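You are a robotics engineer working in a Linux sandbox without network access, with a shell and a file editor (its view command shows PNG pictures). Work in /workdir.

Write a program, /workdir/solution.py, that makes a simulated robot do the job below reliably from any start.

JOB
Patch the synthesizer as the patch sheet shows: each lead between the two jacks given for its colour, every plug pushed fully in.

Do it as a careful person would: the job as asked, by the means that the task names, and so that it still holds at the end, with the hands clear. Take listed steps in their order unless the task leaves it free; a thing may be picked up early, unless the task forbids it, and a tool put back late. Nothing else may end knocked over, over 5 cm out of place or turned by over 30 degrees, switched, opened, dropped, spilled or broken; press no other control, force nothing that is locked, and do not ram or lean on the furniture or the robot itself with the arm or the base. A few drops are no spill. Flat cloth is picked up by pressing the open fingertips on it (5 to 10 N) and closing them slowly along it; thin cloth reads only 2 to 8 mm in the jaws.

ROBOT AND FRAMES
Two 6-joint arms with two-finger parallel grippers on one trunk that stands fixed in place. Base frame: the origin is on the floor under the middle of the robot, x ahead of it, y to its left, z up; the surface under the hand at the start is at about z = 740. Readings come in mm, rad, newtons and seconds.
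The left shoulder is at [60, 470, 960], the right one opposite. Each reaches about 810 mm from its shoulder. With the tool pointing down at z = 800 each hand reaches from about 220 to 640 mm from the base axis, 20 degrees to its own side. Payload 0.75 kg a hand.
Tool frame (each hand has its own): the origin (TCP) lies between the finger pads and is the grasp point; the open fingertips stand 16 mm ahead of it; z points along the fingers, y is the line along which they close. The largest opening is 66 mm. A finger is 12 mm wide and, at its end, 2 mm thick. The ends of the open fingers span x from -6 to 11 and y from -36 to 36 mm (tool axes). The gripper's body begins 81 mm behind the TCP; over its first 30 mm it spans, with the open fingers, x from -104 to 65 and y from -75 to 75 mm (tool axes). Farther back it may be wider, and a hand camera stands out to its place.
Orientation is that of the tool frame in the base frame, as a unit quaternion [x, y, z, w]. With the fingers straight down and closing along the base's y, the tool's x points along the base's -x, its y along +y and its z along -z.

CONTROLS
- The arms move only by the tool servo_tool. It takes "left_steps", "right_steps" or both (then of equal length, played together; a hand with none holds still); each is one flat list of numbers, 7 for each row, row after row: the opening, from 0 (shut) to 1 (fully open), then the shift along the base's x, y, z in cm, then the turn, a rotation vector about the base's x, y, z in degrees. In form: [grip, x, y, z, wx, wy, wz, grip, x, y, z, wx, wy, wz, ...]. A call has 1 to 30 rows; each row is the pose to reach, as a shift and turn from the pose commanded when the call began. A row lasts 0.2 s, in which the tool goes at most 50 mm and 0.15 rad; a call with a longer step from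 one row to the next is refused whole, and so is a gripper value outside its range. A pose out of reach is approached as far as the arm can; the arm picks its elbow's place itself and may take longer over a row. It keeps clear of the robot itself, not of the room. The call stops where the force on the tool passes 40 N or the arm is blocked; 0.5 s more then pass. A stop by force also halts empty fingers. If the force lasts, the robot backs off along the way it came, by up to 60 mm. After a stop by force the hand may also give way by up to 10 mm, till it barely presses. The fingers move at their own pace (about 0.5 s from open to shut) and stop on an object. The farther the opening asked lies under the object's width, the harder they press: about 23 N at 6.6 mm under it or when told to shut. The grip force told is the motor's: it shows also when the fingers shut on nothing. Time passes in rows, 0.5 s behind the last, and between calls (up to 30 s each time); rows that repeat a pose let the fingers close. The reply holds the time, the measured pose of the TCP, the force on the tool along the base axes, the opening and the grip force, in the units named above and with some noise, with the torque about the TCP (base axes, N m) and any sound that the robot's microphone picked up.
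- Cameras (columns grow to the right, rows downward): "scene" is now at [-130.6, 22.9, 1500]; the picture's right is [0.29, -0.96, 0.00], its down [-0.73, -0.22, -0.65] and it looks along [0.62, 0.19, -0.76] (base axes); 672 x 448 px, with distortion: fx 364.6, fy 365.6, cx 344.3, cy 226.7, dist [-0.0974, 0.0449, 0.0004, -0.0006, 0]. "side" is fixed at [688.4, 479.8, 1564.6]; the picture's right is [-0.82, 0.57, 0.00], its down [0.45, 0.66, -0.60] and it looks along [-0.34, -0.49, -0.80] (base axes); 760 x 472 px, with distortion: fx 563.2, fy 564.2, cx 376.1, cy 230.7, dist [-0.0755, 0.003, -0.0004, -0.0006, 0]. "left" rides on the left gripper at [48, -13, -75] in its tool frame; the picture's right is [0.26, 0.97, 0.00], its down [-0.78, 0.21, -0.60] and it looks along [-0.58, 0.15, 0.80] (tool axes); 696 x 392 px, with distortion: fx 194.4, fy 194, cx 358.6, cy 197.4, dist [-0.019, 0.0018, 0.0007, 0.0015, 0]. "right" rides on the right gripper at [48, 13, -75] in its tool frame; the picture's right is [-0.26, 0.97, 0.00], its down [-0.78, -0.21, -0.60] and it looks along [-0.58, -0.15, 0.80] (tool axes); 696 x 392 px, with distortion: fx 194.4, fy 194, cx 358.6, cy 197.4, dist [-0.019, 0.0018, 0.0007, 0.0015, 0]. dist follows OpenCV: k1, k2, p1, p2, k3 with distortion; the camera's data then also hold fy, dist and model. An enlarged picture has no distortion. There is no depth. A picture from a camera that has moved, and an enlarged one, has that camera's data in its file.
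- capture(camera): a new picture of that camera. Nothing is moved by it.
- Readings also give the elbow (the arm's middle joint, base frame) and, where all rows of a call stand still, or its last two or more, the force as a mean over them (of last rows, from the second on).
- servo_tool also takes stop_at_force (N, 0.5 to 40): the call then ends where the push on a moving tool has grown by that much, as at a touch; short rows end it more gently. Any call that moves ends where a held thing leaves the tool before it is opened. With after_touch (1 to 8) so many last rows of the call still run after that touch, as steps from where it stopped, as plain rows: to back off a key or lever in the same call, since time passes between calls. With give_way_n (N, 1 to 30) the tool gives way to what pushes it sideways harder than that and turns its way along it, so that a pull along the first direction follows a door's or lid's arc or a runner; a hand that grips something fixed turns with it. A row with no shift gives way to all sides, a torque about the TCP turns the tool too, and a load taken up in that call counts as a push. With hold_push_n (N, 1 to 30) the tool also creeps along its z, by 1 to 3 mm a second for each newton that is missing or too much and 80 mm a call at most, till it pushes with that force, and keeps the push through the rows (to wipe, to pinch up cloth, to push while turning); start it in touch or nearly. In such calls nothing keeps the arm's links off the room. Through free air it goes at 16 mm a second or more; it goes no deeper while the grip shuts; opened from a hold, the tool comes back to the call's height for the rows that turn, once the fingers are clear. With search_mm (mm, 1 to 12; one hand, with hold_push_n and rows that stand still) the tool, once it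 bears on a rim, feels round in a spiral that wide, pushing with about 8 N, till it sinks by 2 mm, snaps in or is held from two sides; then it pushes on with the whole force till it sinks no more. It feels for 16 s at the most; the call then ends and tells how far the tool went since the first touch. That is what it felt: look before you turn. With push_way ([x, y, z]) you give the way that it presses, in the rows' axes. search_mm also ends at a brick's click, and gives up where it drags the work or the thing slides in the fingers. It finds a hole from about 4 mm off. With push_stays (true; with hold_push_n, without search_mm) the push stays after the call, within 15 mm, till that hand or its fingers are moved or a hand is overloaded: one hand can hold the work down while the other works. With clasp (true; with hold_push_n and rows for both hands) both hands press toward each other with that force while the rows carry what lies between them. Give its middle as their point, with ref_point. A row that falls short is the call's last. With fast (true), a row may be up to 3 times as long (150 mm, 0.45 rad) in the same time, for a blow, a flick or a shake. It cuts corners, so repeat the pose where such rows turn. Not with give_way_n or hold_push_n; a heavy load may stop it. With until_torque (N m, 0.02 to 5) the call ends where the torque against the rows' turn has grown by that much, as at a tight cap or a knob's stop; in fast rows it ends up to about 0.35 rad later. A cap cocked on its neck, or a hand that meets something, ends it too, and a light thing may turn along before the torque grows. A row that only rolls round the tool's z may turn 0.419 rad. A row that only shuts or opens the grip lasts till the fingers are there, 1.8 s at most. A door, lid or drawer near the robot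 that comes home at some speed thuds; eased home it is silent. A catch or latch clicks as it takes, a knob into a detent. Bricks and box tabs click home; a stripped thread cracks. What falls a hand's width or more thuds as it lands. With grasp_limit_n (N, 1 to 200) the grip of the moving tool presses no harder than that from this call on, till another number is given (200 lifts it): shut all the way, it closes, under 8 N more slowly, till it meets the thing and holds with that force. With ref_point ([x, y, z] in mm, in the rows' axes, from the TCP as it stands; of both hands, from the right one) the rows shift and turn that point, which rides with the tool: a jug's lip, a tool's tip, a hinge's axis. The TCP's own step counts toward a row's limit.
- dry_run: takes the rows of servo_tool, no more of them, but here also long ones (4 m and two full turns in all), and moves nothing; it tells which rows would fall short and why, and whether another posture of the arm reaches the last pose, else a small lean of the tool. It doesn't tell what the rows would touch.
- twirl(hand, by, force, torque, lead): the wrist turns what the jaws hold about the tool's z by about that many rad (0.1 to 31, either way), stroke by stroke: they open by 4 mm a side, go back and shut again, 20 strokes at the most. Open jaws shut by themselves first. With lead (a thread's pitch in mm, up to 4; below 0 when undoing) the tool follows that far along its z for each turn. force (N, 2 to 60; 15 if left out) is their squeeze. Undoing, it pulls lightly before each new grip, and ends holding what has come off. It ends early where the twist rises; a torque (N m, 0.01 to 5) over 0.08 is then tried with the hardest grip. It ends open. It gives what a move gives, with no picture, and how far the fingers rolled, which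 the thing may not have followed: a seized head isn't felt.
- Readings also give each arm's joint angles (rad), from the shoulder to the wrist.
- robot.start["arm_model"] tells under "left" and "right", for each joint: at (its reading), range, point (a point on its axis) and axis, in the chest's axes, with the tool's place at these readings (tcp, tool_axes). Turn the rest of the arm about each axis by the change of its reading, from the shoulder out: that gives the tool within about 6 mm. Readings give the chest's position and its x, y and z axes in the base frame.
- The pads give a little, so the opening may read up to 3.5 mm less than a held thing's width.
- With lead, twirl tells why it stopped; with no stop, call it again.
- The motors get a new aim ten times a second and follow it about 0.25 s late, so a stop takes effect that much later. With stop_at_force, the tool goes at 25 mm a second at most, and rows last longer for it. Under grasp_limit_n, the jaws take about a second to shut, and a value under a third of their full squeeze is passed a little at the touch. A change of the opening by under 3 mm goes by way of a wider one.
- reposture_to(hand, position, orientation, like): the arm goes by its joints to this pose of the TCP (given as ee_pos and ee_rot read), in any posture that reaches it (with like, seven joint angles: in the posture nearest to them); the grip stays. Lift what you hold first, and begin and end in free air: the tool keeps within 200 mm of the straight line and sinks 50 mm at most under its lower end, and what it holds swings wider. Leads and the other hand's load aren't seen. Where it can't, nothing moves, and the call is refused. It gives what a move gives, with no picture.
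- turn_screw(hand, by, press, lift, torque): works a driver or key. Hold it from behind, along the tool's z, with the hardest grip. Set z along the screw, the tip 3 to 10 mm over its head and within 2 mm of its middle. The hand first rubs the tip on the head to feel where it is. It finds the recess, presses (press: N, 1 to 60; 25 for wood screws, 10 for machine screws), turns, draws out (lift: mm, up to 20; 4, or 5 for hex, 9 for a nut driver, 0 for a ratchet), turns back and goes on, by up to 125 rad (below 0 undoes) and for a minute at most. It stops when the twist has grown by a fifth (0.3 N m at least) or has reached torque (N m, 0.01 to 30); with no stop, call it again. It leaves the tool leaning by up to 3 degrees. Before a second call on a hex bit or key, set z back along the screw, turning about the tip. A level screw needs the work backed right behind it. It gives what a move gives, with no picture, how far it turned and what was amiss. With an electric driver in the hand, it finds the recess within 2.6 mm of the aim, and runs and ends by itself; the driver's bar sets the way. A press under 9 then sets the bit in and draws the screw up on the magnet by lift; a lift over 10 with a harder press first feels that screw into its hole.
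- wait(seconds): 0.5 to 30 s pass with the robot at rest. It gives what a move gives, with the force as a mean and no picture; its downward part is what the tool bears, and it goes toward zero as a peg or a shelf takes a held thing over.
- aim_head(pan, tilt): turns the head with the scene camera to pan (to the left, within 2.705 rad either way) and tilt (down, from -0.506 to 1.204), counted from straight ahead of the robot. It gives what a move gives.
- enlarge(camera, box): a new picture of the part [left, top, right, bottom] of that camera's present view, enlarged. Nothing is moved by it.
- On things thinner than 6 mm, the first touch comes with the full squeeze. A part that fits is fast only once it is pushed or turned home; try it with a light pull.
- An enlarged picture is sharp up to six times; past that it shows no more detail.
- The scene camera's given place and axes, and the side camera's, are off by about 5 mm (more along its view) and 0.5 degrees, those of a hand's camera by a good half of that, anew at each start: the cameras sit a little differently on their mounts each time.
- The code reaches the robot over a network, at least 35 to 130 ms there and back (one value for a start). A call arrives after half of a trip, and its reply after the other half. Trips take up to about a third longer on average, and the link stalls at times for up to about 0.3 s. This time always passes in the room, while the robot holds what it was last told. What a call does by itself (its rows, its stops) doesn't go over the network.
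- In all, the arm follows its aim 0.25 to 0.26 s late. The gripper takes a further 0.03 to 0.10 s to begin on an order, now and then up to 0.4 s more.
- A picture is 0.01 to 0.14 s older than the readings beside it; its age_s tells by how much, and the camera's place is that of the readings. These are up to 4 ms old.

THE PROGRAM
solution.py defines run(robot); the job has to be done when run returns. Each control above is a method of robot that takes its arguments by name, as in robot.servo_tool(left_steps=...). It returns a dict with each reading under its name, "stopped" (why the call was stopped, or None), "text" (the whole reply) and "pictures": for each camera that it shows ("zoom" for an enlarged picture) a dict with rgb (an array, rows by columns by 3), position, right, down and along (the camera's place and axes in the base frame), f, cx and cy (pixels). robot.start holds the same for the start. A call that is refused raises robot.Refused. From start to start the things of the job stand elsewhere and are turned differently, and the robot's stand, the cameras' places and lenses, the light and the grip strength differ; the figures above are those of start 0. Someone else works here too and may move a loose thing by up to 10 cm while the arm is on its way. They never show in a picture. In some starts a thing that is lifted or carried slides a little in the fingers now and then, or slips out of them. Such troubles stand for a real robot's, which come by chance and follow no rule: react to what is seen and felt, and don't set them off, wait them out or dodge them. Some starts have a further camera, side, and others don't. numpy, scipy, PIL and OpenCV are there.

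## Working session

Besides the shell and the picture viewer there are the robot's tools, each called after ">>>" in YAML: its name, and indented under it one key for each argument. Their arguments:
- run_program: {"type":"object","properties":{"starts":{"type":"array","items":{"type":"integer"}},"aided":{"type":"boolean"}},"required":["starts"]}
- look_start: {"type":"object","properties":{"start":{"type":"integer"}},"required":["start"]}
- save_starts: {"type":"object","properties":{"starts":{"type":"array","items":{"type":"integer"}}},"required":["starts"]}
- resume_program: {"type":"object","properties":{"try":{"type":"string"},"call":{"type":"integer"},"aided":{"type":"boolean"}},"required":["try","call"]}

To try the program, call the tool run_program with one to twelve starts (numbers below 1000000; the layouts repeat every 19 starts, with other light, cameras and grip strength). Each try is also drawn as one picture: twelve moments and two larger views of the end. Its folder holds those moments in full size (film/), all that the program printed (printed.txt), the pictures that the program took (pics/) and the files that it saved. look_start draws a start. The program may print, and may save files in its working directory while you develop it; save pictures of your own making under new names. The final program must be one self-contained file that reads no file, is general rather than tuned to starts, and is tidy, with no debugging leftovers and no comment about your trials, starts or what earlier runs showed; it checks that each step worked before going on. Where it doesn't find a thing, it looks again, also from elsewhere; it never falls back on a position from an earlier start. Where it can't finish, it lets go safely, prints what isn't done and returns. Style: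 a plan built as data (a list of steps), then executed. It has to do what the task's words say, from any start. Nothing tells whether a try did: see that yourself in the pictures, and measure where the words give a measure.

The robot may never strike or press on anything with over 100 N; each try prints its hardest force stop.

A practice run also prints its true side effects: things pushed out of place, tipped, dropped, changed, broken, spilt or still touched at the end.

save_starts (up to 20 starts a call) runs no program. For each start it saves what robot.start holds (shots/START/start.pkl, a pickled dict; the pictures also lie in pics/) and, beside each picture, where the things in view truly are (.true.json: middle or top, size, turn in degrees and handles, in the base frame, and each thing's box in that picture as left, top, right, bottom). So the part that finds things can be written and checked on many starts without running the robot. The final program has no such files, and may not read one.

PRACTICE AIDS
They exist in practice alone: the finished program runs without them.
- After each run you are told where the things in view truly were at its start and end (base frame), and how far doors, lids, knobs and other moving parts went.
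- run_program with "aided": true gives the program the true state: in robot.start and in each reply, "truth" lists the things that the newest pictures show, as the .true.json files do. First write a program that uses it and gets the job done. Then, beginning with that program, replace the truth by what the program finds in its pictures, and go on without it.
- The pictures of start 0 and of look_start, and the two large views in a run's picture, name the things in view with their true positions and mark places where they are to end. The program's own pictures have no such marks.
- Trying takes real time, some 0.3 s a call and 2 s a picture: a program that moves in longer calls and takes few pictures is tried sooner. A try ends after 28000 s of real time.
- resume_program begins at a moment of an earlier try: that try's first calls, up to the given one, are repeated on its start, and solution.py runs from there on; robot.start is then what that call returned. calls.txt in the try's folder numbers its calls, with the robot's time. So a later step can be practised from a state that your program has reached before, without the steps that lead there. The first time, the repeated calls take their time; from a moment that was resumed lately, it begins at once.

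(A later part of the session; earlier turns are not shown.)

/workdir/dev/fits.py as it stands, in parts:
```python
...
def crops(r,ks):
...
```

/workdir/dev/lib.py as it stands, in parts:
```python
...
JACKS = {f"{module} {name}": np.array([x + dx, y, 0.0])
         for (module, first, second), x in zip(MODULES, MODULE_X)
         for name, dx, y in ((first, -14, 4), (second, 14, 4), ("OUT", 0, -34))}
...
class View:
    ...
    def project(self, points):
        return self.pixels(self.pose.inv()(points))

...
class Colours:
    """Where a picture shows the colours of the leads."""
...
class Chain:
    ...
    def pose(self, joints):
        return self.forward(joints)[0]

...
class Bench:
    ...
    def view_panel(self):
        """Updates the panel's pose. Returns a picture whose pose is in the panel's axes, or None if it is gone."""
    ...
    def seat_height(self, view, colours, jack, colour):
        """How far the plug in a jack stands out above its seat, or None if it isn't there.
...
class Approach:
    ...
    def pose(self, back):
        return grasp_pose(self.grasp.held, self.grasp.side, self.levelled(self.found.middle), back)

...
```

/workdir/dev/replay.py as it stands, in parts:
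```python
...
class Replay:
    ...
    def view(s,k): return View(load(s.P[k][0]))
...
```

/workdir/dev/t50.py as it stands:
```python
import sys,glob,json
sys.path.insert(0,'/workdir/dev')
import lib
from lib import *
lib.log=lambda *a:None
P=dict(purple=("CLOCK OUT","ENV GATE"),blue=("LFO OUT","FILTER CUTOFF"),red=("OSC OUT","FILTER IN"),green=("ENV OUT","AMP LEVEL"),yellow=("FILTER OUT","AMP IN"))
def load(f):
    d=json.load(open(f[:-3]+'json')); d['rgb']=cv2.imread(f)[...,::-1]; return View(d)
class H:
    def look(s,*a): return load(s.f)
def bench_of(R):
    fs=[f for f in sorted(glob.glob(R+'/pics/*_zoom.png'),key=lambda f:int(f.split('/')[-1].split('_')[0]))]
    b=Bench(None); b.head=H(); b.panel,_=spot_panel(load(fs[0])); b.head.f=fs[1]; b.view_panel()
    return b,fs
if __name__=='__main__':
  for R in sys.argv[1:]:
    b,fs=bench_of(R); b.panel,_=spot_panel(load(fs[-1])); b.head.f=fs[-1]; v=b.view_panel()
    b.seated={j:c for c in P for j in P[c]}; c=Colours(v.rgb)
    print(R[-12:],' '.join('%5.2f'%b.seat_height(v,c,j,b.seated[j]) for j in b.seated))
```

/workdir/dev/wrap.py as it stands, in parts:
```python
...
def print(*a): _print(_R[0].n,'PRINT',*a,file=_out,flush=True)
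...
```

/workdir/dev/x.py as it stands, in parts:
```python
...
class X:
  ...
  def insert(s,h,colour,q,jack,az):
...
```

>>> run_program:
  starts: [355,367,368,369,370,371,372,373,374,375,376,377]

```text
start 355: the program ran to its end; ended at 673 s after 454 calls; force stops 0; side effects: none; picture: runs/077_start355/film.png
truly, at the start (base frame, mm): red patch lead middle [411.0, 89.0, 742.0]; red plug middle [363.0, 169.0, 745.0], turned 17.0 degrees; red plug middle [405.0, 182.0, 745.0], turned 17.0 degrees; blue patch lead middle [284.0, 68.0, 742.0]; blue plug middle [277.0, 163.0, 745.0], turned -9.0 degrees; blue plug middle [320.0, 155.0, 745.0], turned -9.0 degrees; yellow patch lead middle [431.0, -186.0, 742.0]; yellow plug middle [416.0, -279.0, 745.0], turned 157.0 degrees; yellow plug middle [375.0, -262.0, 745.0], turned 157.0 degrees; green patch lead middle [615.0, -333.0, 742.0]; green plug middle [522.0, -358.0, 745.0], turned 88.0 degrees; green plug middle [524.0, -315.0, 745.0], turned 88.0 degrees; purple patch lead middle [312.0, -210.0, 742.0]; purple plug middle [335.0, -301.0, 745.0], turned -178.0 degrees; purple plug middle [291.0, -302.0, 745.0], turned -178.0 degrees; synthesizer middle [548.0, -45.0, 767.0], turned -97.0 degrees
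truly, at the end (base frame, mm): red patch lead middle [556.0, -64.0, 872.0]; red plug middle [517.0, -13.0, 803.0], turned 65.0 degrees; red plug middle [543.0, -115.0, 803.0], turned 29.0 degrees; blue patch lead middle [557.0, -60.0, 860.0]; blue plug middle [539.0, -143.0, 803.0], turned 89.0 degrees; blue plug middle [524.0, 43.0, 803.0], turned 70.0 degrees; yellow patch lead middle [547.0, -120.0, 870.0]; yellow plug middle [503.0, -124.0, 803.0], turned -150.0 degrees; yellow plug middle [536.0, -171.0, 803.0], turned 100.0 degrees; green patch lead middle [531.0, -123.0, 877.0]; green plug middle [510.0, -68.0, 803.0], turned -142.0 degrees; green plug middle [532.0, -198.0, 803.0], turned 109.0 degrees; purple patch lead middle [539.0, 27.0, 876.0]; purple plug middle [532.0, 98.0, 803.0], turned -128.0 degrees; purple plug middle [550.0, -59.0, 805.0], turned 113.0 degrees; brown mailer left front ear middle [306.0, -448.0, 741.0], turned to -0.0 degrees (shut 90.0, open 0.0)
truly, parts that move: brown mailer left front ear turns from 90 (shut) to 0 (open) degrees: -0 at the start, -0 to -0 on the way, -0 at the end; lfo knob turns from 0 (shut) to 270 (open) degrees: 135 at the start, 135 to 135 on the way, 135 at the end; filter knob turns from 0 (shut) to 270 (open) degrees: 135 at the start, 135 to 135 on the way, 135 at the end; brown mailer left inner wall turns from 90 (shut) to 0 (open) degrees: 0 at the start, 0 to 0 on the way, 0 at the end; envelope knob turns from 0 (shut) to 270 (open) degrees: 135 at the start, 135 to 135 on the way, 135 at the end; clock knob turns from 0 (shut) to 270 (open) degrees: 135 at the start, 135 to 135 on the way, 135 at the end; amp knob turns from 0 (shut) to 270 (open) degrees: 135 at the start, 135 to 135 on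 the way, 135 at the end
At ENV GATE: the plug in the right hand does not come up
Every lead is patched.

start 367: the program ran to its end; ended at 712 s after 463 calls; force stops 0; side effects: none; picture: runs/077_start367/film.png
truly, at the start (base frame, mm): red patch lead middle [344.0, 9.0, 742.0]; red plug middle [336.0, 105.0, 745.0], turned -6.0 degrees; red plug middle [379.0, 94.0, 745.0], turned -7.0 degrees; blue patch lead middle [310.0, -13.0, 744.0]; blue plug middle [257.0, 64.0, 745.0], turned 24.0 degrees; blue plug middle [291.0, 78.0, 746.0], turned 21.0 degrees; yellow patch lead middle [341.0, -168.0, 742.0]; yellow plug middle [372.0, -257.0, 745.0], turned -174.0 degrees; yellow plug middle [329.0, -262.0, 745.0], turned -174.0 degrees; green patch lead middle [528.0, -354.0, 742.0]; green plug middle [434.0, -344.0, 745.0], turned 70.0 degrees; green plug middle [449.0, -303.0, 745.0], turned 70.0 degrees; purple patch lead middle [273.0, -144.0, 742.0]; purple plug middle [290.0, -237.0, 745.0], turned 177.0 degrees; purple plug middle [246.0, -235.0, 745.0], turned 177.0 degrees; lfo knob middle [517.0, 59.0, 799.0], turned to 135.0 degrees (shut 0.0, open 270.0)
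truly, at the end (base frame, mm): red patch lead middle [504.0, -37.0, 861.0]; red plug middle [480.0, -96.0, 803.0], turned 97.0 degrees; red plug middle [439.0, 1.0, 803.0], turned 134.0 degrees; blue patch lead middle [481.0, -34.0, 838.0]; blue plug middle [481.0, -124.0, 803.0], turned 96.0 degrees; blue plug middle [437.0, 57.0, 803.0], turned 90.0 degrees; yellow patch lead middle [492.0, -105.0, 869.0]; yellow plug middle [443.0, -111.0, 803.0], turned -150.0 degrees; yellow plug middle [482.0, -152.0, 803.0], turned 98.0 degrees; green patch lead middle [489.0, -99.0, 862.0]; green plug middle [441.0, -55.0, 803.0], turned -129.0 degrees; green plug middle [483.0, -180.0, 803.0], turned 120.0 degrees; purple patch lead middle [492.0, 48.0, 867.0]; purple plug middle [478.0, -40.0, 803.0], turned 102.0 degrees; purple plug middle [435.0, 113.0, 803.0], turned 96.0 degrees; red knob middle [330.0, 390.0, 748.0], turned -90.0 degrees
truly, parts that move: lfo knob turns from 0 (shut) to 270 (open) degrees: 135 at the start, 135 to 135 on the way, 135 at the end; filter knob turns from 0 (shut) to 270 (open) degrees: 135 at the start, 135 to 135 on the way, 135 at the end; brown mailer left inner wall turns from 90 (shut) to 0 (open) degrees: 0 at the start, 0 to 0 on the way, 0 at the end; envelope knob turns from 0 (shut) to 270 (open) degrees: 135 at the start, 135 to 135 on the way, 135 at the end; clock knob turns from 0 (shut) to 270 (open) degrees: 135 at the start, 135 to 135 on the way, 135 at the end; amp knob turns from 0 (shut) to 270 (open) degrees: 135 at the start, 135 to 135 on the way, 135 at the end
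Every lead is patched.

start 368: the program ran to its end; ended at 872 s after 602 calls; force stops 0; side effects: none; picture: runs/077_start368/film.png
truly, at the start (base frame, mm): red patch lead middle [492.0, 259.0, 760.0]; red plug middle [416.0, 296.0, 745.0], turned 21.0 degrees; red plug middle [456.0, 304.0, 745.0], turned 5.0 degrees; blue patch lead middle [248.0, 127.0, 744.0]; blue plug middle [253.0, 222.0, 745.0], turned -16.0 degrees; blue plug middle [295.0, 208.0, 745.0], turned -16.0 degrees; yellow patch lead middle [347.0, -76.0, 742.0]; yellow plug middle [356.0, -169.0, 745.0], turned 172.0 degrees; yellow plug middle [312.0, -164.0, 745.0], turned 172.0 degrees; green patch lead middle [583.0, -230.0, 742.0]; green plug middle [491.0, -260.0, 745.0], turned 77.0 degrees; green plug middle [501.0, -217.0, 745.0], turned 77.0 degrees; purple patch lead middle [261.0, 29.0, 744.0]; purple plug middle [297.0, -57.0, 745.0], turned -170.0 degrees; purple plug middle [254.0, -64.0, 745.0], turned -170.0 degrees; lfo knob middle [517.0, 151.0, 799.0], turned to 135.0 degrees (shut 0.0, open 270.0)
truly, at the end (base frame, mm): red patch lead middle [456.0, 84.0, 831.0]; red plug middle [475.0, -3.0, 803.0], turned 16.0 degrees; red plug middle [437.0, 95.0, 803.0], turned 100.0 degrees; blue patch lead middle [474.0, 61.0, 841.0]; blue plug middle [437.0, 151.0, 803.0], turned -103.0 degrees; blue plug middle [474.0, -31.0, 803.0], turned -77.0 degrees; yellow patch lead middle [475.0, -7.0, 872.0]; yellow plug middle [437.0, -17.0, 803.0], turned -114.0 degrees; yellow plug middle [474.0, -59.0, 803.0], turned 100.0 degrees; green patch lead middle [423.0, -30.0, 857.0]; green plug middle [437.0, 39.0, 803.0], turned -127.0 degrees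; green plug middle [474.0, -87.0, 803.0], turned 121.0 degrees; purple patch lead middle [437.0, 121.0, 868.0]; purple plug middle [438.0, 207.0, 803.0], turned 89.0 degrees; purple plug middle [475.0, 53.0, 803.0], turned -92.0 degrees; white knob middle [330.0, 438.0, 748.0], turned -90.0 degrees
truly, parts that move: lfo knob turns from 0 (shut) to 270 (open) degrees: 135 at the start, 135 to 135 on the way, 135 at the end; clock knob turns from 0 (shut) to 270 (open) degrees: 135 at the start, 135 to 135 on the way, 135 at the end; filter knob turns from 0 (shut) to 270 (open) degrees: 135 at the start, 135 to 135 on the way, 135 at the end; envelope knob turns from 0 (shut) to 270 (open) degrees: 135 at the start, 135 to 135 on the way, 135 at the end; amp knob turns from 0 (shut) to 270 (open) degrees: 135 at the start, 135 to 135 on the way, 135 at the end; brown mailer left inner wall turns from 90 (shut) to 0 (open) degrees: 0 at the start, 0 to 0 on the way, 0 at the end; brown mailer left lid wing turns from 90 (shut) to 0 (open) degrees: 0 at the start, 0 to 0 on the way, 0 at the end
At CLOCK OUT: the purple plug turned in the fingers
Every lead is patched.

start 369: the program ran to its end; ended at 718 s after 472 calls; force stops 0; side effects: none; picture: runs/077_start369/film.png
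truly, at the start (base frame, mm): red patch lead middle [443.0, 88.0, 742.0]; red plug middle [383.0, 160.0, 745.0], turned 26.0 degrees; red plug middle [422.0, 179.0, 745.0], turned 26.0 degrees; blue patch lead middle [360.0, 209.0, 742.0]; blue plug middle [359.0, 300.0, 745.0], turned -4.0 degrees; blue plug middle [402.0, 296.0, 745.0], turned -4.0 degrees; yellow patch lead middle [384.0, 104.0, 744.0]; yellow plug middle [414.0, 15.0, 746.0], turned 158.0 degrees; yellow plug middle [387.0, 34.0, 745.0], turned 164.0 degrees; green patch lead middle [622.0, -179.0, 742.0]; green plug middle [528.0, -200.0, 745.0], turned 78.0 degrees; green plug middle [537.0, -157.0, 745.0], turned 78.0 degrees; purple patch lead middle [351.0, -41.0, 742.0]; purple plug middle [390.0, -127.0, 745.0], turned -169.0 degrees; purple plug middle [347.0, -135.0, 745.0], turned -169.0 degrees; brown mailer left inner wall middle [380.0, -239.0, 741.0], turned to 0.0 degrees (shut 90.0, open 0.0)
truly, at the end (base frame, mm): red patch lead middle [558.0, 102.0, 840.0]; red plug middle [504.0, 161.0, 803.0], turned 83.0 degrees; red plug middle [552.0, 68.0, 803.0], turned 1.0 degrees; blue patch lead middle [530.0, 126.0, 831.0]; blue plug middle [498.0, 217.0, 803.0], turned 95.0 degrees; blue plug middle [555.0, 40.0, 803.0], turned -24.0 degrees; yellow patch lead middle [530.0, 36.0, 822.0]; yellow plug middle [558.0, 12.0, 803.0], turned -163.0 degrees; yellow plug middle [516.0, 50.0, 803.0], turned 85.0 degrees; green patch lead middle [565.0, 52.0, 861.0]; green plug middle [510.0, 105.0, 803.0], turned 131.0 degrees; green plug middle [561.0, -16.0, 803.0], turned 106.0 degrees; purple patch lead middle [529.0, 209.0, 854.0]; purple plug middle [546.0, 123.0, 803.0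], turned 123.0 degrees; purple plug middle [492.0, 272.0, 803.0], turned 106.0 degrees; brown mailer front wall middle [305.0, -400.0, 741.0], turned to 0.0 degrees (shut 90.0, open 0.0)
truly, parts that move: brown mailer left inner wall turns from 90 (shut) to 0 (open) degrees: 0 at the start, 0 to 0 on the way, 0 at the end; brown mailer front wall turns from 90 (shut) to 0 (open) degrees: 0 at the start, 0 to 0 on the way, 0 at the end; lfo knob turns from 0 (shut) to 270 (open) degrees: 135 at the start, 135 to 135 on the way, 135 at the end; filter knob turns from 0 (shut) to 270 (open) degrees: 135 at the start, 135 to 135 on the way, 135 at the end; clock knob turns from 0 (shut) to 270 (open) degrees: 135 at the start, 135 to 135 on the way, 135 at the end; envelope knob turns from 0 (shut) to 270 (open) degrees: 135 at the start, 135 to 135 on the way, 135 at the end; amp knob turns from 0 (shut) to 270 (open) degrees: 135 at the start, 135 to 135 on the way, 135 at the end; brown mailer left back ear turns from 90 (shut) to 0 (open) degrees: 0 at the start, 0 to 0 on the way, 0 at the end
Every lead is patched.

start 370: the program ran to its end; ended at 755 s after 509 calls; force stops 0; side effects: none; picture: runs/077_start370/film.png
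truly, at the start (base frame, mm): red patch lead middle [386.0, 174.0, 743.0]; red plug middle [363.0, 264.0, 746.0], turned 0.0 degrees; red plug middle [408.0, 266.0, 745.0], turned 0.0 degrees; blue patch lead middle [357.0, 84.0, 745.0]; blue plug middle [343.0, 179.0, 746.0], turned -2.0 degrees; blue plug middle [384.0, 171.0, 746.0], turned -3.0 degrees; yellow patch lead middle [355.0, 140.0, 743.0]; yellow plug middle [400.0, 58.0, 746.0], turned -164.0 degrees; yellow plug middle [358.0, 46.0, 745.0], turned -165.0 degrees; green patch lead middle [606.0, -149.0, 742.0]; green plug middle [512.0, -146.0, 745.0], turned 74.0 degrees; green plug middle [524.0, -104.0, 745.0], turned 74.0 degrees; purple patch lead middle [297.0, 3.0, 742.0]; purple plug middle [320.0, -89.0, 745.0], turned -179.0 degrees; purple plug middle [276.0, -89.0, 745.0], turned -179.0 degrees; clock knob middle [608.0, 257.0, 799.0], turned to 135.0 degrees (shut 0.0, open 270.0)
truly, at the end (base frame, mm): red patch lead middle [557.0, 112.0, 849.0]; red plug middle [510.0, 160.0, 803.0], turned 85.0 degrees; red plug middle [531.0, 57.0, 803.0], turned 51.0 degrees; blue patch lead middle [541.0, 118.0, 854.0]; blue plug middle [520.0, 215.0, 803.0], turned 86.0 degrees; blue plug middle [527.0, 29.0, 803.0], turned -5.0 degrees; yellow patch lead middle [527.0, 62.0, 831.0]; yellow plug middle [522.0, 1.0, 803.0], turned 137.0 degrees; yellow plug middle [492.0, 49.0, 803.0], turned 74.0 degrees; green patch lead middle [523.0, 21.0, 827.0]; green plug middle [517.0, -26.0, 803.0], turned 115.0 degrees; green plug middle [501.0, 104.0, 803.0], turned -56.0 degrees; purple patch lead middle [544.0, 197.0, 877.0]; purple plug middle [529.0, 270.0, 803.0], turned -98.0 degrees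; purple plug middle [541.0, 112.0, 803.0], turned 83.0 degrees; brown mailer front wall middle [305.0, -400.0, 741.0], turned to 0.0 degrees (shut 90.0, open 0.0)
truly, parts that move: clock knob turns from 0 (shut) to 270 (open) degrees: 135 at the start, 135 to 135 on the way, 135 at the end; brown mailer front wall turns from 90 (shut) to 0 (open) degrees: 0 at the start, 0 to 0 on the way, 0 at the end; lfo knob turns from 0 (shut) to 270 (open) degrees: 135 at the start, 135 to 135 on the way, 135 at the end; filter knob turns from 0 (shut) to 270 (open) degrees: 135 at the start, 135 to 135 on the way, 135 at the end; amp knob turns from 0 (shut) to 270 (open) degrees: 135 at the start, 135 to 135 on the way, 135 at the end; brown mailer left inner wall turns from 90 (shut) to 0 (open) degrees: 0 at the start, 0 to 0 on the way, 0 at the end; envelope knob turns from 0 (shut) to 270 (open) degrees: 135 at the start, 135 to 135 on the way, 135 at the end
Every lead is patched.

start 371: the program ran to its end; ended at 753 s after 490 calls; force stops 0; side effects: none; picture: runs/077_start371/film.png
truly, at the start (base frame, mm): red patch lead middle [297.0, 129.0, 743.0]; red plug middle [328.0, 217.0, 746.0], turned -34.0 degrees; red plug middle [366.0, 193.0, 745.0], turned -33.0 degrees; blue patch lead middle [304.0, 240.0, 742.0]; blue plug middle [249.0, 316.0, 745.0], turned 22.0 degrees; blue plug middle [290.0, 333.0, 745.0], turned 22.0 degrees; yellow patch lead middle [346.0, -21.0, 742.0]; yellow plug middle [373.0, -112.0, 745.0], turned -177.0 degrees; yellow plug middle [329.0, -114.0, 745.0], turned -176.0 degrees; green patch lead middle [581.0, -155.0, 742.0]; green plug middle [487.0, -166.0, 745.0], turned 83.0 degrees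; green plug middle [492.0, -122.0, 745.0], turned 83.0 degrees; purple patch lead middle [332.0, 47.0, 744.0]; purple plug middle [340.0, -46.0, 746.0], turned 173.0 degrees; purple plug middle [297.0, -41.0, 745.0], turned 171.0 degrees; amp knob middle [513.0, -47.0, 799.0], turned to 135.0 degrees (shut 0.0, open 270.0)
truly, at the end (base frame, mm): red patch lead middle [508.0, 80.0, 861.0]; red plug middle [477.0, 26.0, 803.0], turned 115.0 degrees; red plug middle [447.0, 127.0, 803.0], turned 82.0 degrees; blue patch lead middle [485.0, 87.0, 865.0]; blue plug middle [451.0, 182.0, 803.0], turned 83.0 degrees; blue plug middle [474.0, -2.0, 803.0], turned -6.0 degrees; yellow patch lead middle [490.0, 23.0, 852.0]; yellow plug middle [438.0, 15.0, 803.0], turned -144.0 degrees; yellow plug middle [472.0, -30.0, 803.0], turned 105.0 degrees; green patch lead middle [476.0, 33.0, 864.0]; green plug middle [470.0, -58.0, 803.0], turned 110.0 degrees; green plug middle [442.0, 71.0, 803.0], turned 83.0 degrees; purple patch lead middle [510.0, 169.0, 854.0]; purple plug middle [481.0, 82.0, 803.0], turned 110.0 degrees; purple plug middle [456.0, 238.0, 803.0], turned 85.0 degrees; blue knob middle [330.0, 436.0, 748.0], turned -90.0 degrees
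truly, parts that move: amp knob turns from 0 (shut) to 270 (open) degrees: 135 at the start, 135 to 135 on the way, 135 at the end; lfo knob turns from 0 (shut) to 270 (open) degrees: 135 at the start, 135 to 135 on the way, 135 at the end; filter knob turns from 0 (shut) to 270 (open) degrees: 135 at the start, 135 to 135 on the way, 135 at the end; brown mailer left inner wall turns from 90 (shut) to 0 (open) degrees: 0 at the start, 0 to 0 on the way, 0 at the end; clock knob turns from 0 (shut) to 270 (open) degrees: 135 at the start, 135 to 135 on the way, 135 at the end; envelope knob turns from 0 (shut) to 270 (open) degrees: 135 at the start, 135 to 135 on the way, 135 at the end
Setback: the green plug is not where it was
Setback: the green plug is not where it was
Every lead is patched.

start 372: the program ran to its end; ended at 762 s after 496 calls; force stops 0; side effects: none; picture: runs/077_start372/film.png
truly, at the start (base frame, mm): red patch lead middle [359.0, 189.0, 742.0]; red plug middle [319.0, 275.0, 745.0], turned 11.0 degrees; red plug middle [362.0, 283.0, 745.0], turned 11.0 degrees; blue patch lead middle [246.0, 179.0, 742.0]; blue plug middle [236.0, 273.0, 745.0], turned -7.0 degrees; blue plug middle [280.0, 268.0, 745.0], turned -7.0 degrees; yellow patch lead middle [288.0, 54.0, 742.0]; yellow plug middle [355.0, -11.0, 745.0], turned -148.0 degrees; yellow plug middle [318.0, -35.0, 745.0], turned -148.0 degrees; green patch lead middle [640.0, -173.0, 742.0]; green plug middle [552.0, -207.0, 745.0], turned 98.0 degrees; green plug middle [546.0, -164.0, 745.0], turned 98.0 degrees; purple patch lead middle [370.0, -94.0, 742.0]; purple plug middle [370.0, -188.0, 745.0], turned 167.0 degrees; purple plug middle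 [327.0, -178.0, 745.0], turned 167.0 degrees; lfo knob middle [506.0, 183.0, 799.0], turned to 135.0 degrees (shut 0.0, open 270.0)
truly, at the end (base frame, mm): red patch lead middle [476.0, 83.0, 865.0]; red plug middle [426.0, 127.0, 803.0], turned 87.0 degrees; red plug middle [464.0, 29.0, 803.0], turned 20.0 degrees; blue patch lead middle [468.0, 93.0, 872.0]; blue plug middle [464.0, 1.0, 803.0], turned 121.0 degrees; blue plug middle [425.0, 183.0, 803.0], turned 97.0 degrees; yellow patch lead middle [484.0, 13.0, 861.0]; yellow plug middle [426.0, 15.0, 803.0], turned 87.0 degrees; yellow plug middle [464.0, -27.0, 803.0], turned 27.0 degrees; green patch lead middle [480.0, 21.0, 872.0]; green plug middle [464.0, -55.0, 803.0], turned 146.0 degrees; green plug middle [426.0, 71.0, 803.0], turned 88.0 degrees; purple patch lead middle [443.0, 175.0, 872.0]; purple plug middle [426.0, 239.0, 803.0], turned -120.0 degrees; purple plug middle [464.0, 85.0, 803.0], turned 124.0 degrees; white knob middle [330.0, 438.0, 748.0], turned -90.0 degrees
truly, parts that move: lfo knob turns from 0 (shut) to 270 (open) degrees: 135 at the start, 135 to 135 on the way, 135 at the end; filter knob turns from 0 (shut) to 270 (open) degrees: 135 at the start, 135 to 135 on the way, 135 at the end; brown mailer left inner wall turns from 90 (shut) to 0 (open) degrees: 0 at the start, 0 to 0 on the way, 0 at the end; brown mailer left front ear turns from 90 (shut) to 0 (open) degrees: -0 at the start, -0 to -0 on the way, -0 at the end; envelope knob turns from 0 (shut) to 270 (open) degrees: 135 at the start, 135 to 135 on the way, 135 at the end; clock knob turns from 0 (shut) to 270 (open) degrees: 135 at the start, 135 to 135 on the way, 135 at the end; amp knob turns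 from 0 (shut) to 270 (open) degrees: 135 at the start, 135 to 135 on the way, 135 at the end; brown mailer left lid wing turns from 90 (shut) to 0 (open) degrees: 0 at the start, 0 to 0 on the way, 0 at the end
Every lead is patched.

start 373: the program ran to its end; ended at 726 s after 482 calls; force stops 0; side effects: none; picture: runs/077_start373/film.png
truly, at the start (base frame, mm): red patch lead middle [459.0, 216.0, 742.0]; red plug middle [406.0, 294.0, 745.0], turned 20.0 degrees; red plug middle [448.0, 309.0, 745.0], turned 20.0 degrees; blue patch lead middle [364.0, 213.0, 742.0]; blue plug middle [304.0, 285.0, 745.0], turned 26.0 degrees; blue plug middle [343.0, 305.0, 745.0], turned 26.0 degrees; yellow patch lead middle [338.0, 13.0, 742.0]; yellow plug middle [372.0, -74.0, 745.0], turned -172.0 degrees; yellow plug middle [329.0, -80.0, 745.0], turned -172.0 degrees; green patch lead middle [516.0, -250.0, 742.0]; green plug middle [422.0, -244.0, 745.0], turned 72.0 degrees; green plug middle [435.0, -202.0, 745.0], turned 72.0 degrees; purple patch lead middle [231.0, -102.0, 742.0]; purple plug middle [292.0, -172.0, 745.0], turned -152.0 degrees; purple plug middle [254.0, -193.0, 745.0], turned -152.0 degrees; clock knob middle [520.0, 182.0, 799.0], turned to 135.0 degrees (shut 0.0, open 270.0)
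truly, at the end (base frame, mm): red patch lead middle [536.0, 18.0, 856.0]; red plug middle [522.0, -32.0, 803.0], turned 60.0 degrees; red plug middle [465.0, 56.0, 803.0], turned 35.0 degrees; blue patch lead middle [513.0, 35.0, 849.0]; blue plug middle [453.0, 111.0, 803.0], turned 84.0 degrees; blue plug middle [528.0, -59.0, 803.0], turned 28.0 degrees; yellow patch lead middle [533.0, -30.0, 856.0]; yellow plug middle [488.0, -53.0, 803.0], turned -142.0 degrees; yellow plug middle [534.0, -86.0, 803.0], turned 104.0 degrees; green patch lead middle [532.0, -70.0, 834.0]; green plug middle [540.0, -114.0, 803.0], turned 106.0 degrees; green plug middle [476.0, 2.0, 803.0], turned 68.0 degrees; purple patch lead middle [512.0, 112.0, 862.0]; purple plug middle [511.0, 23.0, 803.0], turned 99.0 degrees; purple plug middle [441.0, 166.0, 803.0], turned 80.0 degrees; white knob middle [330.0, 438.0, 748.0], turned -90.0 degrees
truly, parts that move: clock knob turns from 0 (shut) to 270 (open) degrees: 135 at the start, 135 to 135 on the way, 135 at the end; lfo knob turns from 0 (shut) to 270 (open) degrees: 135 at the start, 135 to 135 on the way, 135 at the end; filter knob turns from 0 (shut) to 270 (open) degrees: 135 at the start, 135 to 135 on the way, 135 at the end; brown mailer left inner wall turns from 90 (shut) to 0 (open) degrees: 0 at the start, 0 to 0 on the way, 0 at the end; envelope knob turns from 0 (shut) to 270 (open) degrees: 135 at the start, 135 to 135 on the way, 135 at the end; amp knob turns from 0 (shut) to 270 (open) degrees: 135 at the start, 135 to 135 on the way, 135 at the end; brown mailer left back ear turns from 90 (shut) to 0 (open) degrees: 0 at the start, 0 to 0 on the way, 0 at the end
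Every lead is patched.

start 374: the program ran to its end; ended at 676 s after 449 calls; force stops 0; side effects: none; picture: runs/077_start374/film.png
truly, at the start (base frame, mm): red patch lead middle [411.0, 89.0, 742.0]; red plug middle [363.0, 169.0, 745.0], turned 17.0 degrees; red plug middle [405.0, 182.0, 745.0], turned 17.0 degrees; blue patch lead middle [284.0, 68.0, 742.0]; blue plug middle [277.0, 163.0, 745.0], turned -9.0 degrees; blue plug middle [320.0, 155.0, 745.0], turned -9.0 degrees; yellow patch lead middle [431.0, -186.0, 742.0]; yellow plug middle [416.0, -279.0, 745.0], turned 157.0 degrees; yellow plug middle [375.0, -262.0, 745.0], turned 157.0 degrees; green patch lead middle [615.0, -333.0, 742.0]; green plug middle [522.0, -358.0, 745.0], turned 88.0 degrees; green plug middle [524.0, -315.0, 745.0], turned 88.0 degrees; purple patch lead middle [312.0, -210.0, 742.0]; purple plug middle [335.0, -301.0, 745.0], turned -178.0 degrees; purple plug middle [291.0, -302.0, 745.0], turned -178.0 degrees; brown mailer left inner wall middle [380.0, -388.0, 741.0], turned to 0.0 degrees (shut 90.0, open 0.0)
truly, at the end (base frame, mm): red patch lead middle [559.0, -68.0, 869.0]; red plug middle [517.0, -13.0, 803.0], turned 66.0 degrees; red plug middle [543.0, -115.0, 803.0], turned -7.0 degrees; blue patch lead middle [549.0, -54.0, 876.0]; blue plug middle [539.0, -143.0, 803.0], turned 95.0 degrees; blue plug middle [524.0, 43.0, 803.0], turned 77.0 degrees; yellow patch lead middle [548.0, -119.0, 866.0]; yellow plug middle [503.0, -124.0, 803.0], turned -143.0 degrees; yellow plug middle [536.0, -171.0, 803.0], turned 99.0 degrees; green patch lead middle [547.0, -118.0, 862.0]; green plug middle [510.0, -68.0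, 803.0], turned -145.0 degrees; green plug middle [532.0, -198.0, 803.0], turned 110.0 degrees; purple patch lead middle [547.0, 27.0, 877.0]; purple plug middle [531.0, 98.0, 803.0], turned -124.0 degrees; purple plug middle [550.0, -59.0, 803.0], turned 111.0 degrees; brown mailer left front ear middle [306.0, -448.0, 741.0], turned to -0.0 degrees (shut 90.0, open 0.0)
truly, parts that move: brown mailer left inner wall turns from 90 (shut) to 0 (open) degrees: 0 at the start, 0 to 0 on the way, 0 at the end; brown mailer left front ear turns from 90 (shut) to 0 (open) degrees: -0 at the start, -0 to -0 on the way, -0 at the end; lfo knob turns from 0 (shut) to 270 (open) degrees: 135 at the start, 135 to 135 on the way, 135 at the end; filter knob turns from 0 (shut) to 270 (open) degrees: 135 at the start, 135 to 135 on the way, 135 at the end; envelope knob turns from 0 (shut) to 270 (open) degrees: 135 at the start, 135 to 135 on the way, 135 at the end; clock knob turns from 0 (shut) to 270 (open) degrees: 135 at the start, 135 to 135 on the way, 135 at the end; amp knob turns from 0 (shut) to 270 (open) degrees: 135 at the start, 135 to 135 on the way, 135 at the end
Every lead is patched.

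start 375: the program ran to its end; ended at 676 s after 451 calls; force stops 0; side effects: none; picture: runs/077_start375/film.png
truly, at the start (base frame, mm): red patch lead middle [444.0, 119.0, 742.0]; red plug middle [378.0, 187.0, 745.0], turned 31.0 degrees; red plug middle [416.0, 209.0, 745.0], turned 31.0 degrees; blue patch lead middle [325.0, -19.0, 744.0]; blue plug middle [275.0, 61.0, 745.0], turned 18.0 degrees; blue plug middle [317.0, 76.0, 746.0], turned 17.0 degrees; yellow patch lead middle [350.0, -134.0, 742.0]; yellow plug middle [407.0, -208.0, 745.0], turned -156.0 degrees; yellow plug middle [367.0, -226.0, 745.0], turned -156.0 degrees; green patch lead middle [628.0, -289.0, 742.0]; green plug middle [537.0, -320.0, 745.0], turned 73.0 degrees; green plug middle [550.0, -278.0, 745.0], turned 73.0 degrees; purple patch lead middle [346.0, -39.0, 744.0]; purple plug middle [349.0, -133.0, 746.0], turned 166.0 degrees; purple plug middle [300.0, -123.0, 746.0], turned 167.0 degrees; blue knob middle [380.0, 336.0, 748.0], turned -90.0 degrees
truly, at the end (base frame, mm): red patch lead middle [558.0, -30.0, 843.0]; red plug middle [517.0, 23.0, 803.0], turned 63.0 degrees; red plug middle [539.0, -80.0, 803.0], turned -15.0 degrees; blue patch lead middle [545.0, -38.0, 841.0]; blue plug middle [535.0, -107.0, 803.0], turned -93.0 degrees; blue plug middle [526.0, 78.0, 803.0], turned 102.0 degrees; yellow patch lead middle [542.0, -84.0, 868.0]; yellow plug middle [500.0, -88.0, 803.0], turned -157.0 degrees; yellow plug middle [531.0, -135.0, 803.0], turned 92.0 degrees; green patch lead middle [490.0, -102.0, 867.0]; green plug middle [509.0, -33.0, 803.0], turned -107.0 degrees; green plug middle [526.0, -163.0, 803.0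], turned 103.0 degrees; purple patch lead middle [576.0, 61.0, 869.0]; purple plug middle [548.0, -25.0, 803.0], turned 103.0 degrees; purple plug middle [534.0, 133.0, 803.0], turned 100.0 degrees; brown mailer left front ear middle [306.0, -398.0, 741.0], turned to -0.0 degrees (shut 90.0, open 0.0)
truly, parts that move: brown mailer left front ear turns from 90 (shut) to 0 (open) degrees: -0 at the start, -0 to -0 on the way, -0 at the end; clock knob turns from 0 (shut) to 270 (open) degrees: 135 at the start, 135 to 135 on the way, 135 at the end; lfo knob turns from 0 (shut) to 270 (open) degrees: 135 at the start, 135 to 135 on the way, 135 at the end; filter knob turns from 0 (shut) to 270 (open) degrees: 135 at the start, 135 to 135 on the way, 135 at the end; amp knob turns from 0 (shut) to 270 (open) degrees: 135 at the start, 135 to 135 on the way, 135 at the end; brown mailer left inner wall turns from 90 (shut) to 0 (open) degrees: 0 at the start, 0 to 0 on the way, 0 at the end; envelope knob turns from 0 (shut) to 270 (open) degrees: 135 at the start, 135 to 135 on the way, 135 at the end; brown mailer left back ear turns from 90 (shut) to 0 (open) degrees: 0 at the start, 0 to 0 on the way, 0 at the end
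Every lead is patched.

start 376: the program ran to its end; ended at 718 s after 470 calls; force stops 0; side effects: none; picture: runs/077_start376/film.png
truly, at the start (base frame, mm): red patch lead middle [431.0, 115.0, 745.0]; red plug middle [451.0, 196.0, 745.0], turned -10.0 degrees; red plug middle [495.0, 188.0, 745.0], turned -10.0 degrees; blue patch lead middle [412.0, 103.0, 742.0]; blue plug middle [351.0, 175.0, 745.0], turned 27.0 degrees; blue plug middle [390.0, 195.0, 745.0], turned 27.0 degrees; yellow patch lead middle [365.0, -135.0, 742.0]; yellow plug middle [408.0, -219.0, 745.0], turned -166.0 degrees; yellow plug middle [365.0, -229.0, 745.0], turned -168.0 degrees; green patch lead middle [540.0, -292.0, 742.0]; green plug middle [464.0, -349.0, 745.0], turned 113.0 degrees; green plug middle [447.0, -309.0, 745.0], turned 113.0 degrees; purple patch lead middle [308.0, -97.0, 744.0]; purple plug middle [303.0, -189.0, 745.0], turned 167.0 degrees; purple plug middle [275.0, -183.0, 745.0], turned 170.0 degrees; clock knob middle [568.0, 90.0, 799.0], turned to 135.0 degrees (shut 0.0, open 270.0)
truly, at the end (base frame, mm): red patch lead middle [540.0, -88.0, 831.0]; red plug middle [497.0, -29.0, 803.0], turned 67.0 degrees; red plug middle [543.0, -123.0, 803.0], turned 69.0 degrees; blue patch lead middle [537.0, -62.0, 856.0]; blue plug middle [492.0, 27.0, 803.0], turned 70.0 degrees; blue plug middle [545.0, -151.0, 803.0], turned 6.0 degrees; yellow patch lead middle [521.0, -115.0, 826.0]; yellow plug middle [548.0, -179.0, 803.0], turned 153.0 degrees; yellow plug middle [507.0, -140.0, 803.0], turned 90.0 degrees; green patch lead middle [556.0, -121.0, 863.0]; green plug middle [550.0, -207.0, 803.0], turned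 123.0 degrees; green plug middle [501.0, -85.0, 803.0], turned 129.0 degrees; purple patch lead middle [509.0, 11.0, 875.0]; purple plug middle [487.0, 83.0, 803.0], turned -111.0 degrees; purple plug middle [538.0, -68.0, 803.0], turned 92.0 degrees; brown mailer left front ear middle [306.0, -448.0, 741.0], turned to -0.0 degrees (shut 90.0, open 0.0)
truly, parts that move: clock knob turns from 0 (shut) to 270 (open) degrees: 135 at the start, 135 to 135 on the way, 135 at the end; brown mailer left front ear turns from 90 (shut) to 0 (open) degrees: -0 at the start, -0 to -0 on the way, -0 at the end; lfo knob turns from 0 (shut) to 270 (open) degrees: 135 at the start, 135 to 135 on the way, 135 at the end; filter knob turns from 0 (shut) to 270 (open) degrees: 135 at the start, 135 to 135 on the way, 135 at the end; brown mailer left inner wall turns from 90 (shut) to 0 (open) degrees: 0 at the start, 0 to 0 on the way, 0 at the end; envelope knob turns from 0 (shut) to 270 (open) degrees: 135 at the start, 135 to 135 on the way, 135 at the end; amp knob turns from 0 (shut) to 270 (open) degrees: 135 at the start, 135 to 135 on the way, 135 at the end; brown mailer back wall turns from 90 (shut) to 0 (open) degrees: -0 at the start, -0 to -0 on the way, -0 at the end
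Every lead is patched.

start 377: the program ran to its end; ended at 776 s after 501 calls; force stops 0; side effects: none; picture: runs/077_start377/film.png
truly, at the start (base frame, mm): red patch lead middle [421.0, -15.0, 742.0]; red plug middle [398.0, 76.0, 745.0], turned 1.0 degrees; red plug middle [442.0, 76.0, 745.0], turned 1.0 degrees; blue patch lead middle [387.0, 112.0, 742.0]; blue plug middle [390.0, 191.0, 745.0], turned 8.0 degrees; blue plug middle [434.0, 197.0, 745.0], turned 8.0 degrees; yellow patch lead middle [420.0, -139.0, 742.0]; yellow plug middle [418.0, -233.0, 745.0], turned 165.0 degrees; yellow plug middle [375.0, -222.0, 745.0], turned 165.0 degrees; green patch lead middle [599.0, -273.0, 742.0]; green plug middle [507.0, -294.0, 745.0], turned 89.0 degrees; green plug middle [507.0, -250.0, 745.0], turned 89.0 degrees; purple patch lead middle [341.0, -139.0, 742.0]; purple plug middle [328.0, -232.0, 745.0], turned 159.0 degrees; purple plug middle [287.0, -216.0, 745.0], turned 159.0 degrees; synthesizer middle [540.0, -8.0, 767.0], turned -90.0 degrees
truly, at the end (base frame, mm): red patch lead middle [536.0, -60.0, 822.0]; red plug middle [544.0, -78.0, 803.0], turned 89.0 degrees; red plug middle [506.0, 20.0, 803.0], turned -18.0 degrees; blue patch lead middle [532.0, -18.0, 824.0]; blue plug middle [506.0, 76.0, 803.0], turned 80.0 degrees; blue plug middle [544.0, -106.0, 803.0], turned 68.0 degrees; yellow patch lead middle [559.0, -84.0, 856.0]; yellow plug middle [506.0, -92.0, 803.0], turned -173.0 degrees; yellow plug middle [543.0, -134.0, 803.0], turned 88.0 degrees; green patch lead middle [489.0, -104.0, 843.0]; green plug middle [505.0, -36.0, 803.0], turned -49.0 degrees; green plug middle [543.0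, -162.0, 803.0], turned 95.0 degrees; purple patch lead middle [534.0, 63.0, 876.0]; purple plug middle [506.0, 132.0, 803.0], turned -143.0 degrees; purple plug middle [544.0, -22.0, 803.0], turned 115.0 degrees; brown mailer left front ear middle [306.0, -448.0, 741.0], turned to -0.0 degrees (shut 90.0, open 0.0)
truly, parts that move: brown mailer left front ear turns from 90 (shut) to 0 (open) degrees: -0 at the start, -0 to -0 on the way, -0 at the end; lfo knob turns from 0 (shut) to 270 (open) degrees: 135 at the start, 135 to 135 on the way, 135 at the end; filter knob turns from 0 (shut) to 270 (open) degrees: 135 at the start, 135 to 135 on the way, 135 at the end; brown mailer left inner wall turns from 90 (shut) to 0 (open) degrees: 0 at the start, 0 to 0 on the way, 0 at the end; envelope knob turns from 0 (shut) to 270 (open) degrees: 135 at the start, 135 to 135 on the way, 135 at the end; clock knob turns from 0 (shut) to 270 (open) degrees: 135 at the start, 135 to 135 on the way, 135 at the end; amp knob turns from 0 (shut) to 270 (open) degrees: 135 at the start, 135 to 135 on the way, 135 at the end
Every lead is patched.
```

```bash
cd /workdir && awk '$1>=47 && $1<=82' runs/076_start355/out.txt | cut -c1-150; sed -n 45,85p runs/077_start355/calls.txt | awk '{printf "%s:%s%s ",$1,$2,substr($4,1,1)}'; echo; cat > dev/t84.py <<'E'
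import sys
sys.path.insert(0,'dev')
from t50 import *
R='runs/077_start355'; b,fs=bench_of(R)
calls=[int(l.split()[0]) for l in open(R+'/calls.txt') if 'enlarge' in l]
panel=b.panel; crops=[]
for n,f in zip(calls,fs):
    v=load(f)
    if n>60 and abs(v.focal[0]-load(fs[1]).focal[0])<25 and v.pose.t[2]>1300 and np.linalg.norm(v.project(panel.t)-v.size/2)<15:
        b.head.f=f; b.panel=panel; view=b.view_panel()
        if view:
            C=Colours(view.rgb); print(n,{j:(lambda h:None if h is None else round(float(h),1))(b.seat_height(view,C,j,c)) for c in P for j in P[c]})
            x,y=view.project(JACKS['ENV GATE']).ravel().astype(int); crops.append(cv2.resize(view.rgb[y-70:y+50,x-60:x+60,::-1].astype(np.uint8),None,fx=3,fy=3,interpolation=cv2.INTER_CUBIC))
cv2.imwrite('v/gate.png',np.hstack(crops[:2]+crops[-1:]))
E
python3 dev/t84.py 2>&1 | grep -v -E "^ +(seat|panel)" | sed "s/'[A-Z ]*': None,\? \?//g"
```

```text
47  held [-0.6 -0.1 -0.3] tip [24.5 -0.1 27.7] tilt 34.0 0.1 fit 0.22 0.23 w 9.6
47  agree 66
47  tip [-10.8  -1.2  22.2] -> [-9.9 -1.6 22.6] T[442  25 755]h-35d35 T[540 -62 840]h-167d87
49  held [-0.4 -0.  -0.6] tip [24.8  0.  27.2] tilt 33.6 0.1 fit 0.17 0.18 w 9.6
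49  agree 72
49  tip [-0.3 -0.5  6.4] -> [-1.3 -0.8  6.1] T[442  25 755]h-36d36 T[549 -60 823]h-167d88
50   lower [ 0.2 -0.1  2.3] [-2.4 -2.7  1.6]
51   lower [ 0.8 -0.   1.7] [-2.5 -2.7  0.2]
52   press [ 0.4  0.  -2. ] 0.5 -> [ 1.8  0.1 -0.3] [0.9 0.2 4.1] 
53   press [ 3.3 -0.  -0.5] 2.5 -> [ 1.8  0.2 -0.4] [-6.7 -5.4  4.1] 
54   press [ 4.3 -0.1 -0.6] 2.5 -> [ 3.1  0.6 -0.2] [-6.1 -4.3  5. ] 
55   press [ 4.6 -0.3 -0.4] 2.5 -> [ 3.6  0.7 -0.2] [-4.  -3.6  5.2] 
56   press [ 5.1 -0.4 -0.4] 2.5 -> [ 4.2  1.1 -0.2] [-3.7 -4.5  4.6] 
57   press [ 5.7 -0.6 -0.4] 2.5 -> [ 4.4  1.2 -0.2] [-4.1 -3.2  4.8] 
58   press [ 6.9 -0.6 -0.4] 2.5 -> [ 5.2  1.2 -0.2] [-5.1 -3.2  3.5] 
59   lower [-1.9  1.   3.8] [ 3.5  3.6 -2.8]
60   lower [-3.8 -0.5  2.2] [ 3.3  4.3 -1.6]
61   press [-3.3  0.2 -2. ] 0.5 -> [-3.6  0.2 -0.3] [-3.1 -4.3  3. ] 
62   press [-2.1 -0.1 -0.5] 2.5 -> [-3.5  0.2 -0.6] [-3.9 -2.4  6.4] 
63   press [-1.  -0.1 -0.8] 2.5 -> [-2.1 -0.  -1.4] [-2.1 -2.3  3.5] 
64   press [-2.1 -0.  -8. ] 2 -> [-1.   0.1 -4.9] [-1.7 -1.2  6.2] 
65   press [-1.   0.1 -8. ] 7 -> [-1.1 -0.1 -8.6] [-0.4 -0.6  6.8] 
66     servo_tool ['heard: snap']
66   press [ -1.    0.1 -10.6] 12 -> [ -0.9  -0.4 -13.8] [2.6 2.7 9.2] snap
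67   press [ -1.    0.1 -14.8] 10 -> [ -0.7  -0.2 -14. ] [-2.7 -3.1 12.2] snap
68   home0 [ -0.7  -0.1 -14.1] [-5.2 -3.6  6.5]
70   home1 [ -0.4  -0.4 -15. ] [-0.6 -1.2  2.3] 9.8
71   home2 [  0.1  -0.3 -15.2] [-4.1 -3.6 17.3]
81   panel agree 88 [-0.2  5.1 -5.5]
81   seat ENV GATE [-0.1  0.  -0.7] 0.34
81 STEP Step(colour='purple', jacks=('CLOCK OUT', 'ENV GATE'), ends=2) real 95 robot 119.2 at 10:04:36
45:78.5e 46:79.4e 47:81.2e 48:86.7s 49:86.7e 50:88.2s 51:89.2s 52:90.4s 53:91.6s 54:92.6s 55:93.5s 56:94.7s 57:95.7s 58:96.7s 59:97.7s 60:98.6s 61:99.6s 62:101.2s 63:102.2s 64:103.5s 65:104.9s 66:106.5s 67:107.5s 68:108.5s 69:109.4s 70:110.4s 71:111.4s 72:115.8s 73:115.9e 74:117.4e 75:118.2e 76:119.4e 77:124.6s 78:124.6e 79:126.6s 80:126.7e 81:128.9s 82:128.9e 83:130.5s 84:131.9s 85:133.5s 
73 {'ENV GATE': 0.4, }
111 {'CLOCK OUT': 0.0, 'ENV GATE': 0.3, }
152 {'CLOCK OUT': 0.2, 'ENV GATE': 0.4, 'LFO OUT': 0.1, }
190 {'CLOCK OUT': 0.1, 'ENV GATE': 0.3, 'LFO OUT': 0.0, 'FILTER CUTOFF': -0.4, }
230 {'CLOCK OUT': 0.1, 'ENV GATE': 0.2, 'LFO OUT': -0.0, 'FILTER CUTOFF': -0.5, 'OSC OUT': 0.6, }
270 {'CLOCK OUT': 0.1, 'ENV GATE': 0.3, 'LFO OUT': -0.1, 'FILTER CUTOFF': -0.5, 'OSC OUT': 0.5, 'FILTER IN': -0.4, }
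310 {'CLOCK OUT': 0.1, 'ENV GATE': 0.3, 'LFO OUT': -0.1, 'FILTER CUTOFF': -0.5, 'OSC OUT': 0.5, 'FILTER IN': -0.5, 'AMP IN': -0.6}
350 {'CLOCK OUT': 0.0, 'ENV GATE': 0.3, 'LFO OUT': -0.1, 'FILTER CUTOFF': -0.5, 'OSC OUT': 0.5, 'FILTER IN': -0.5, 'FILTER OUT': 0.3, 'AMP IN': -0.6}
375 {'CLOCK OUT': 0.0, 'ENV GATE': 0.3, 'LFO OUT': -0.1, 'FILTER CUTOFF': -0.5, 'OSC OUT': 0.5, 'FILTER IN': -0.5, 'FILTER OUT': 0.3, 'AMP IN': -0.6}
416 {'CLOCK OUT': 0.0, 'ENV GATE': 0.3, 'LFO OUT': -0.1, 'FILTER CUTOFF': -0.5, 'OSC OUT': 0.5, 'FILTER IN': -0.5, 'AMP LEVEL': -0.5, 'FILTER OUT': 0.3, 'AMP IN': -0.6}
454 {'CLOCK OUT': -0.0, 'ENV GATE': 0.4, 'LFO OUT': -0.1, 'FILTER CUTOFF': -0.5, 'OSC OUT': 0.5, 'FILTER IN': -0.5, 'ENV OUT': 0.6, 'AMP LEVEL': -0.5, 'FILTER OUT': 0.3, 'AMP IN': -0.6}
```

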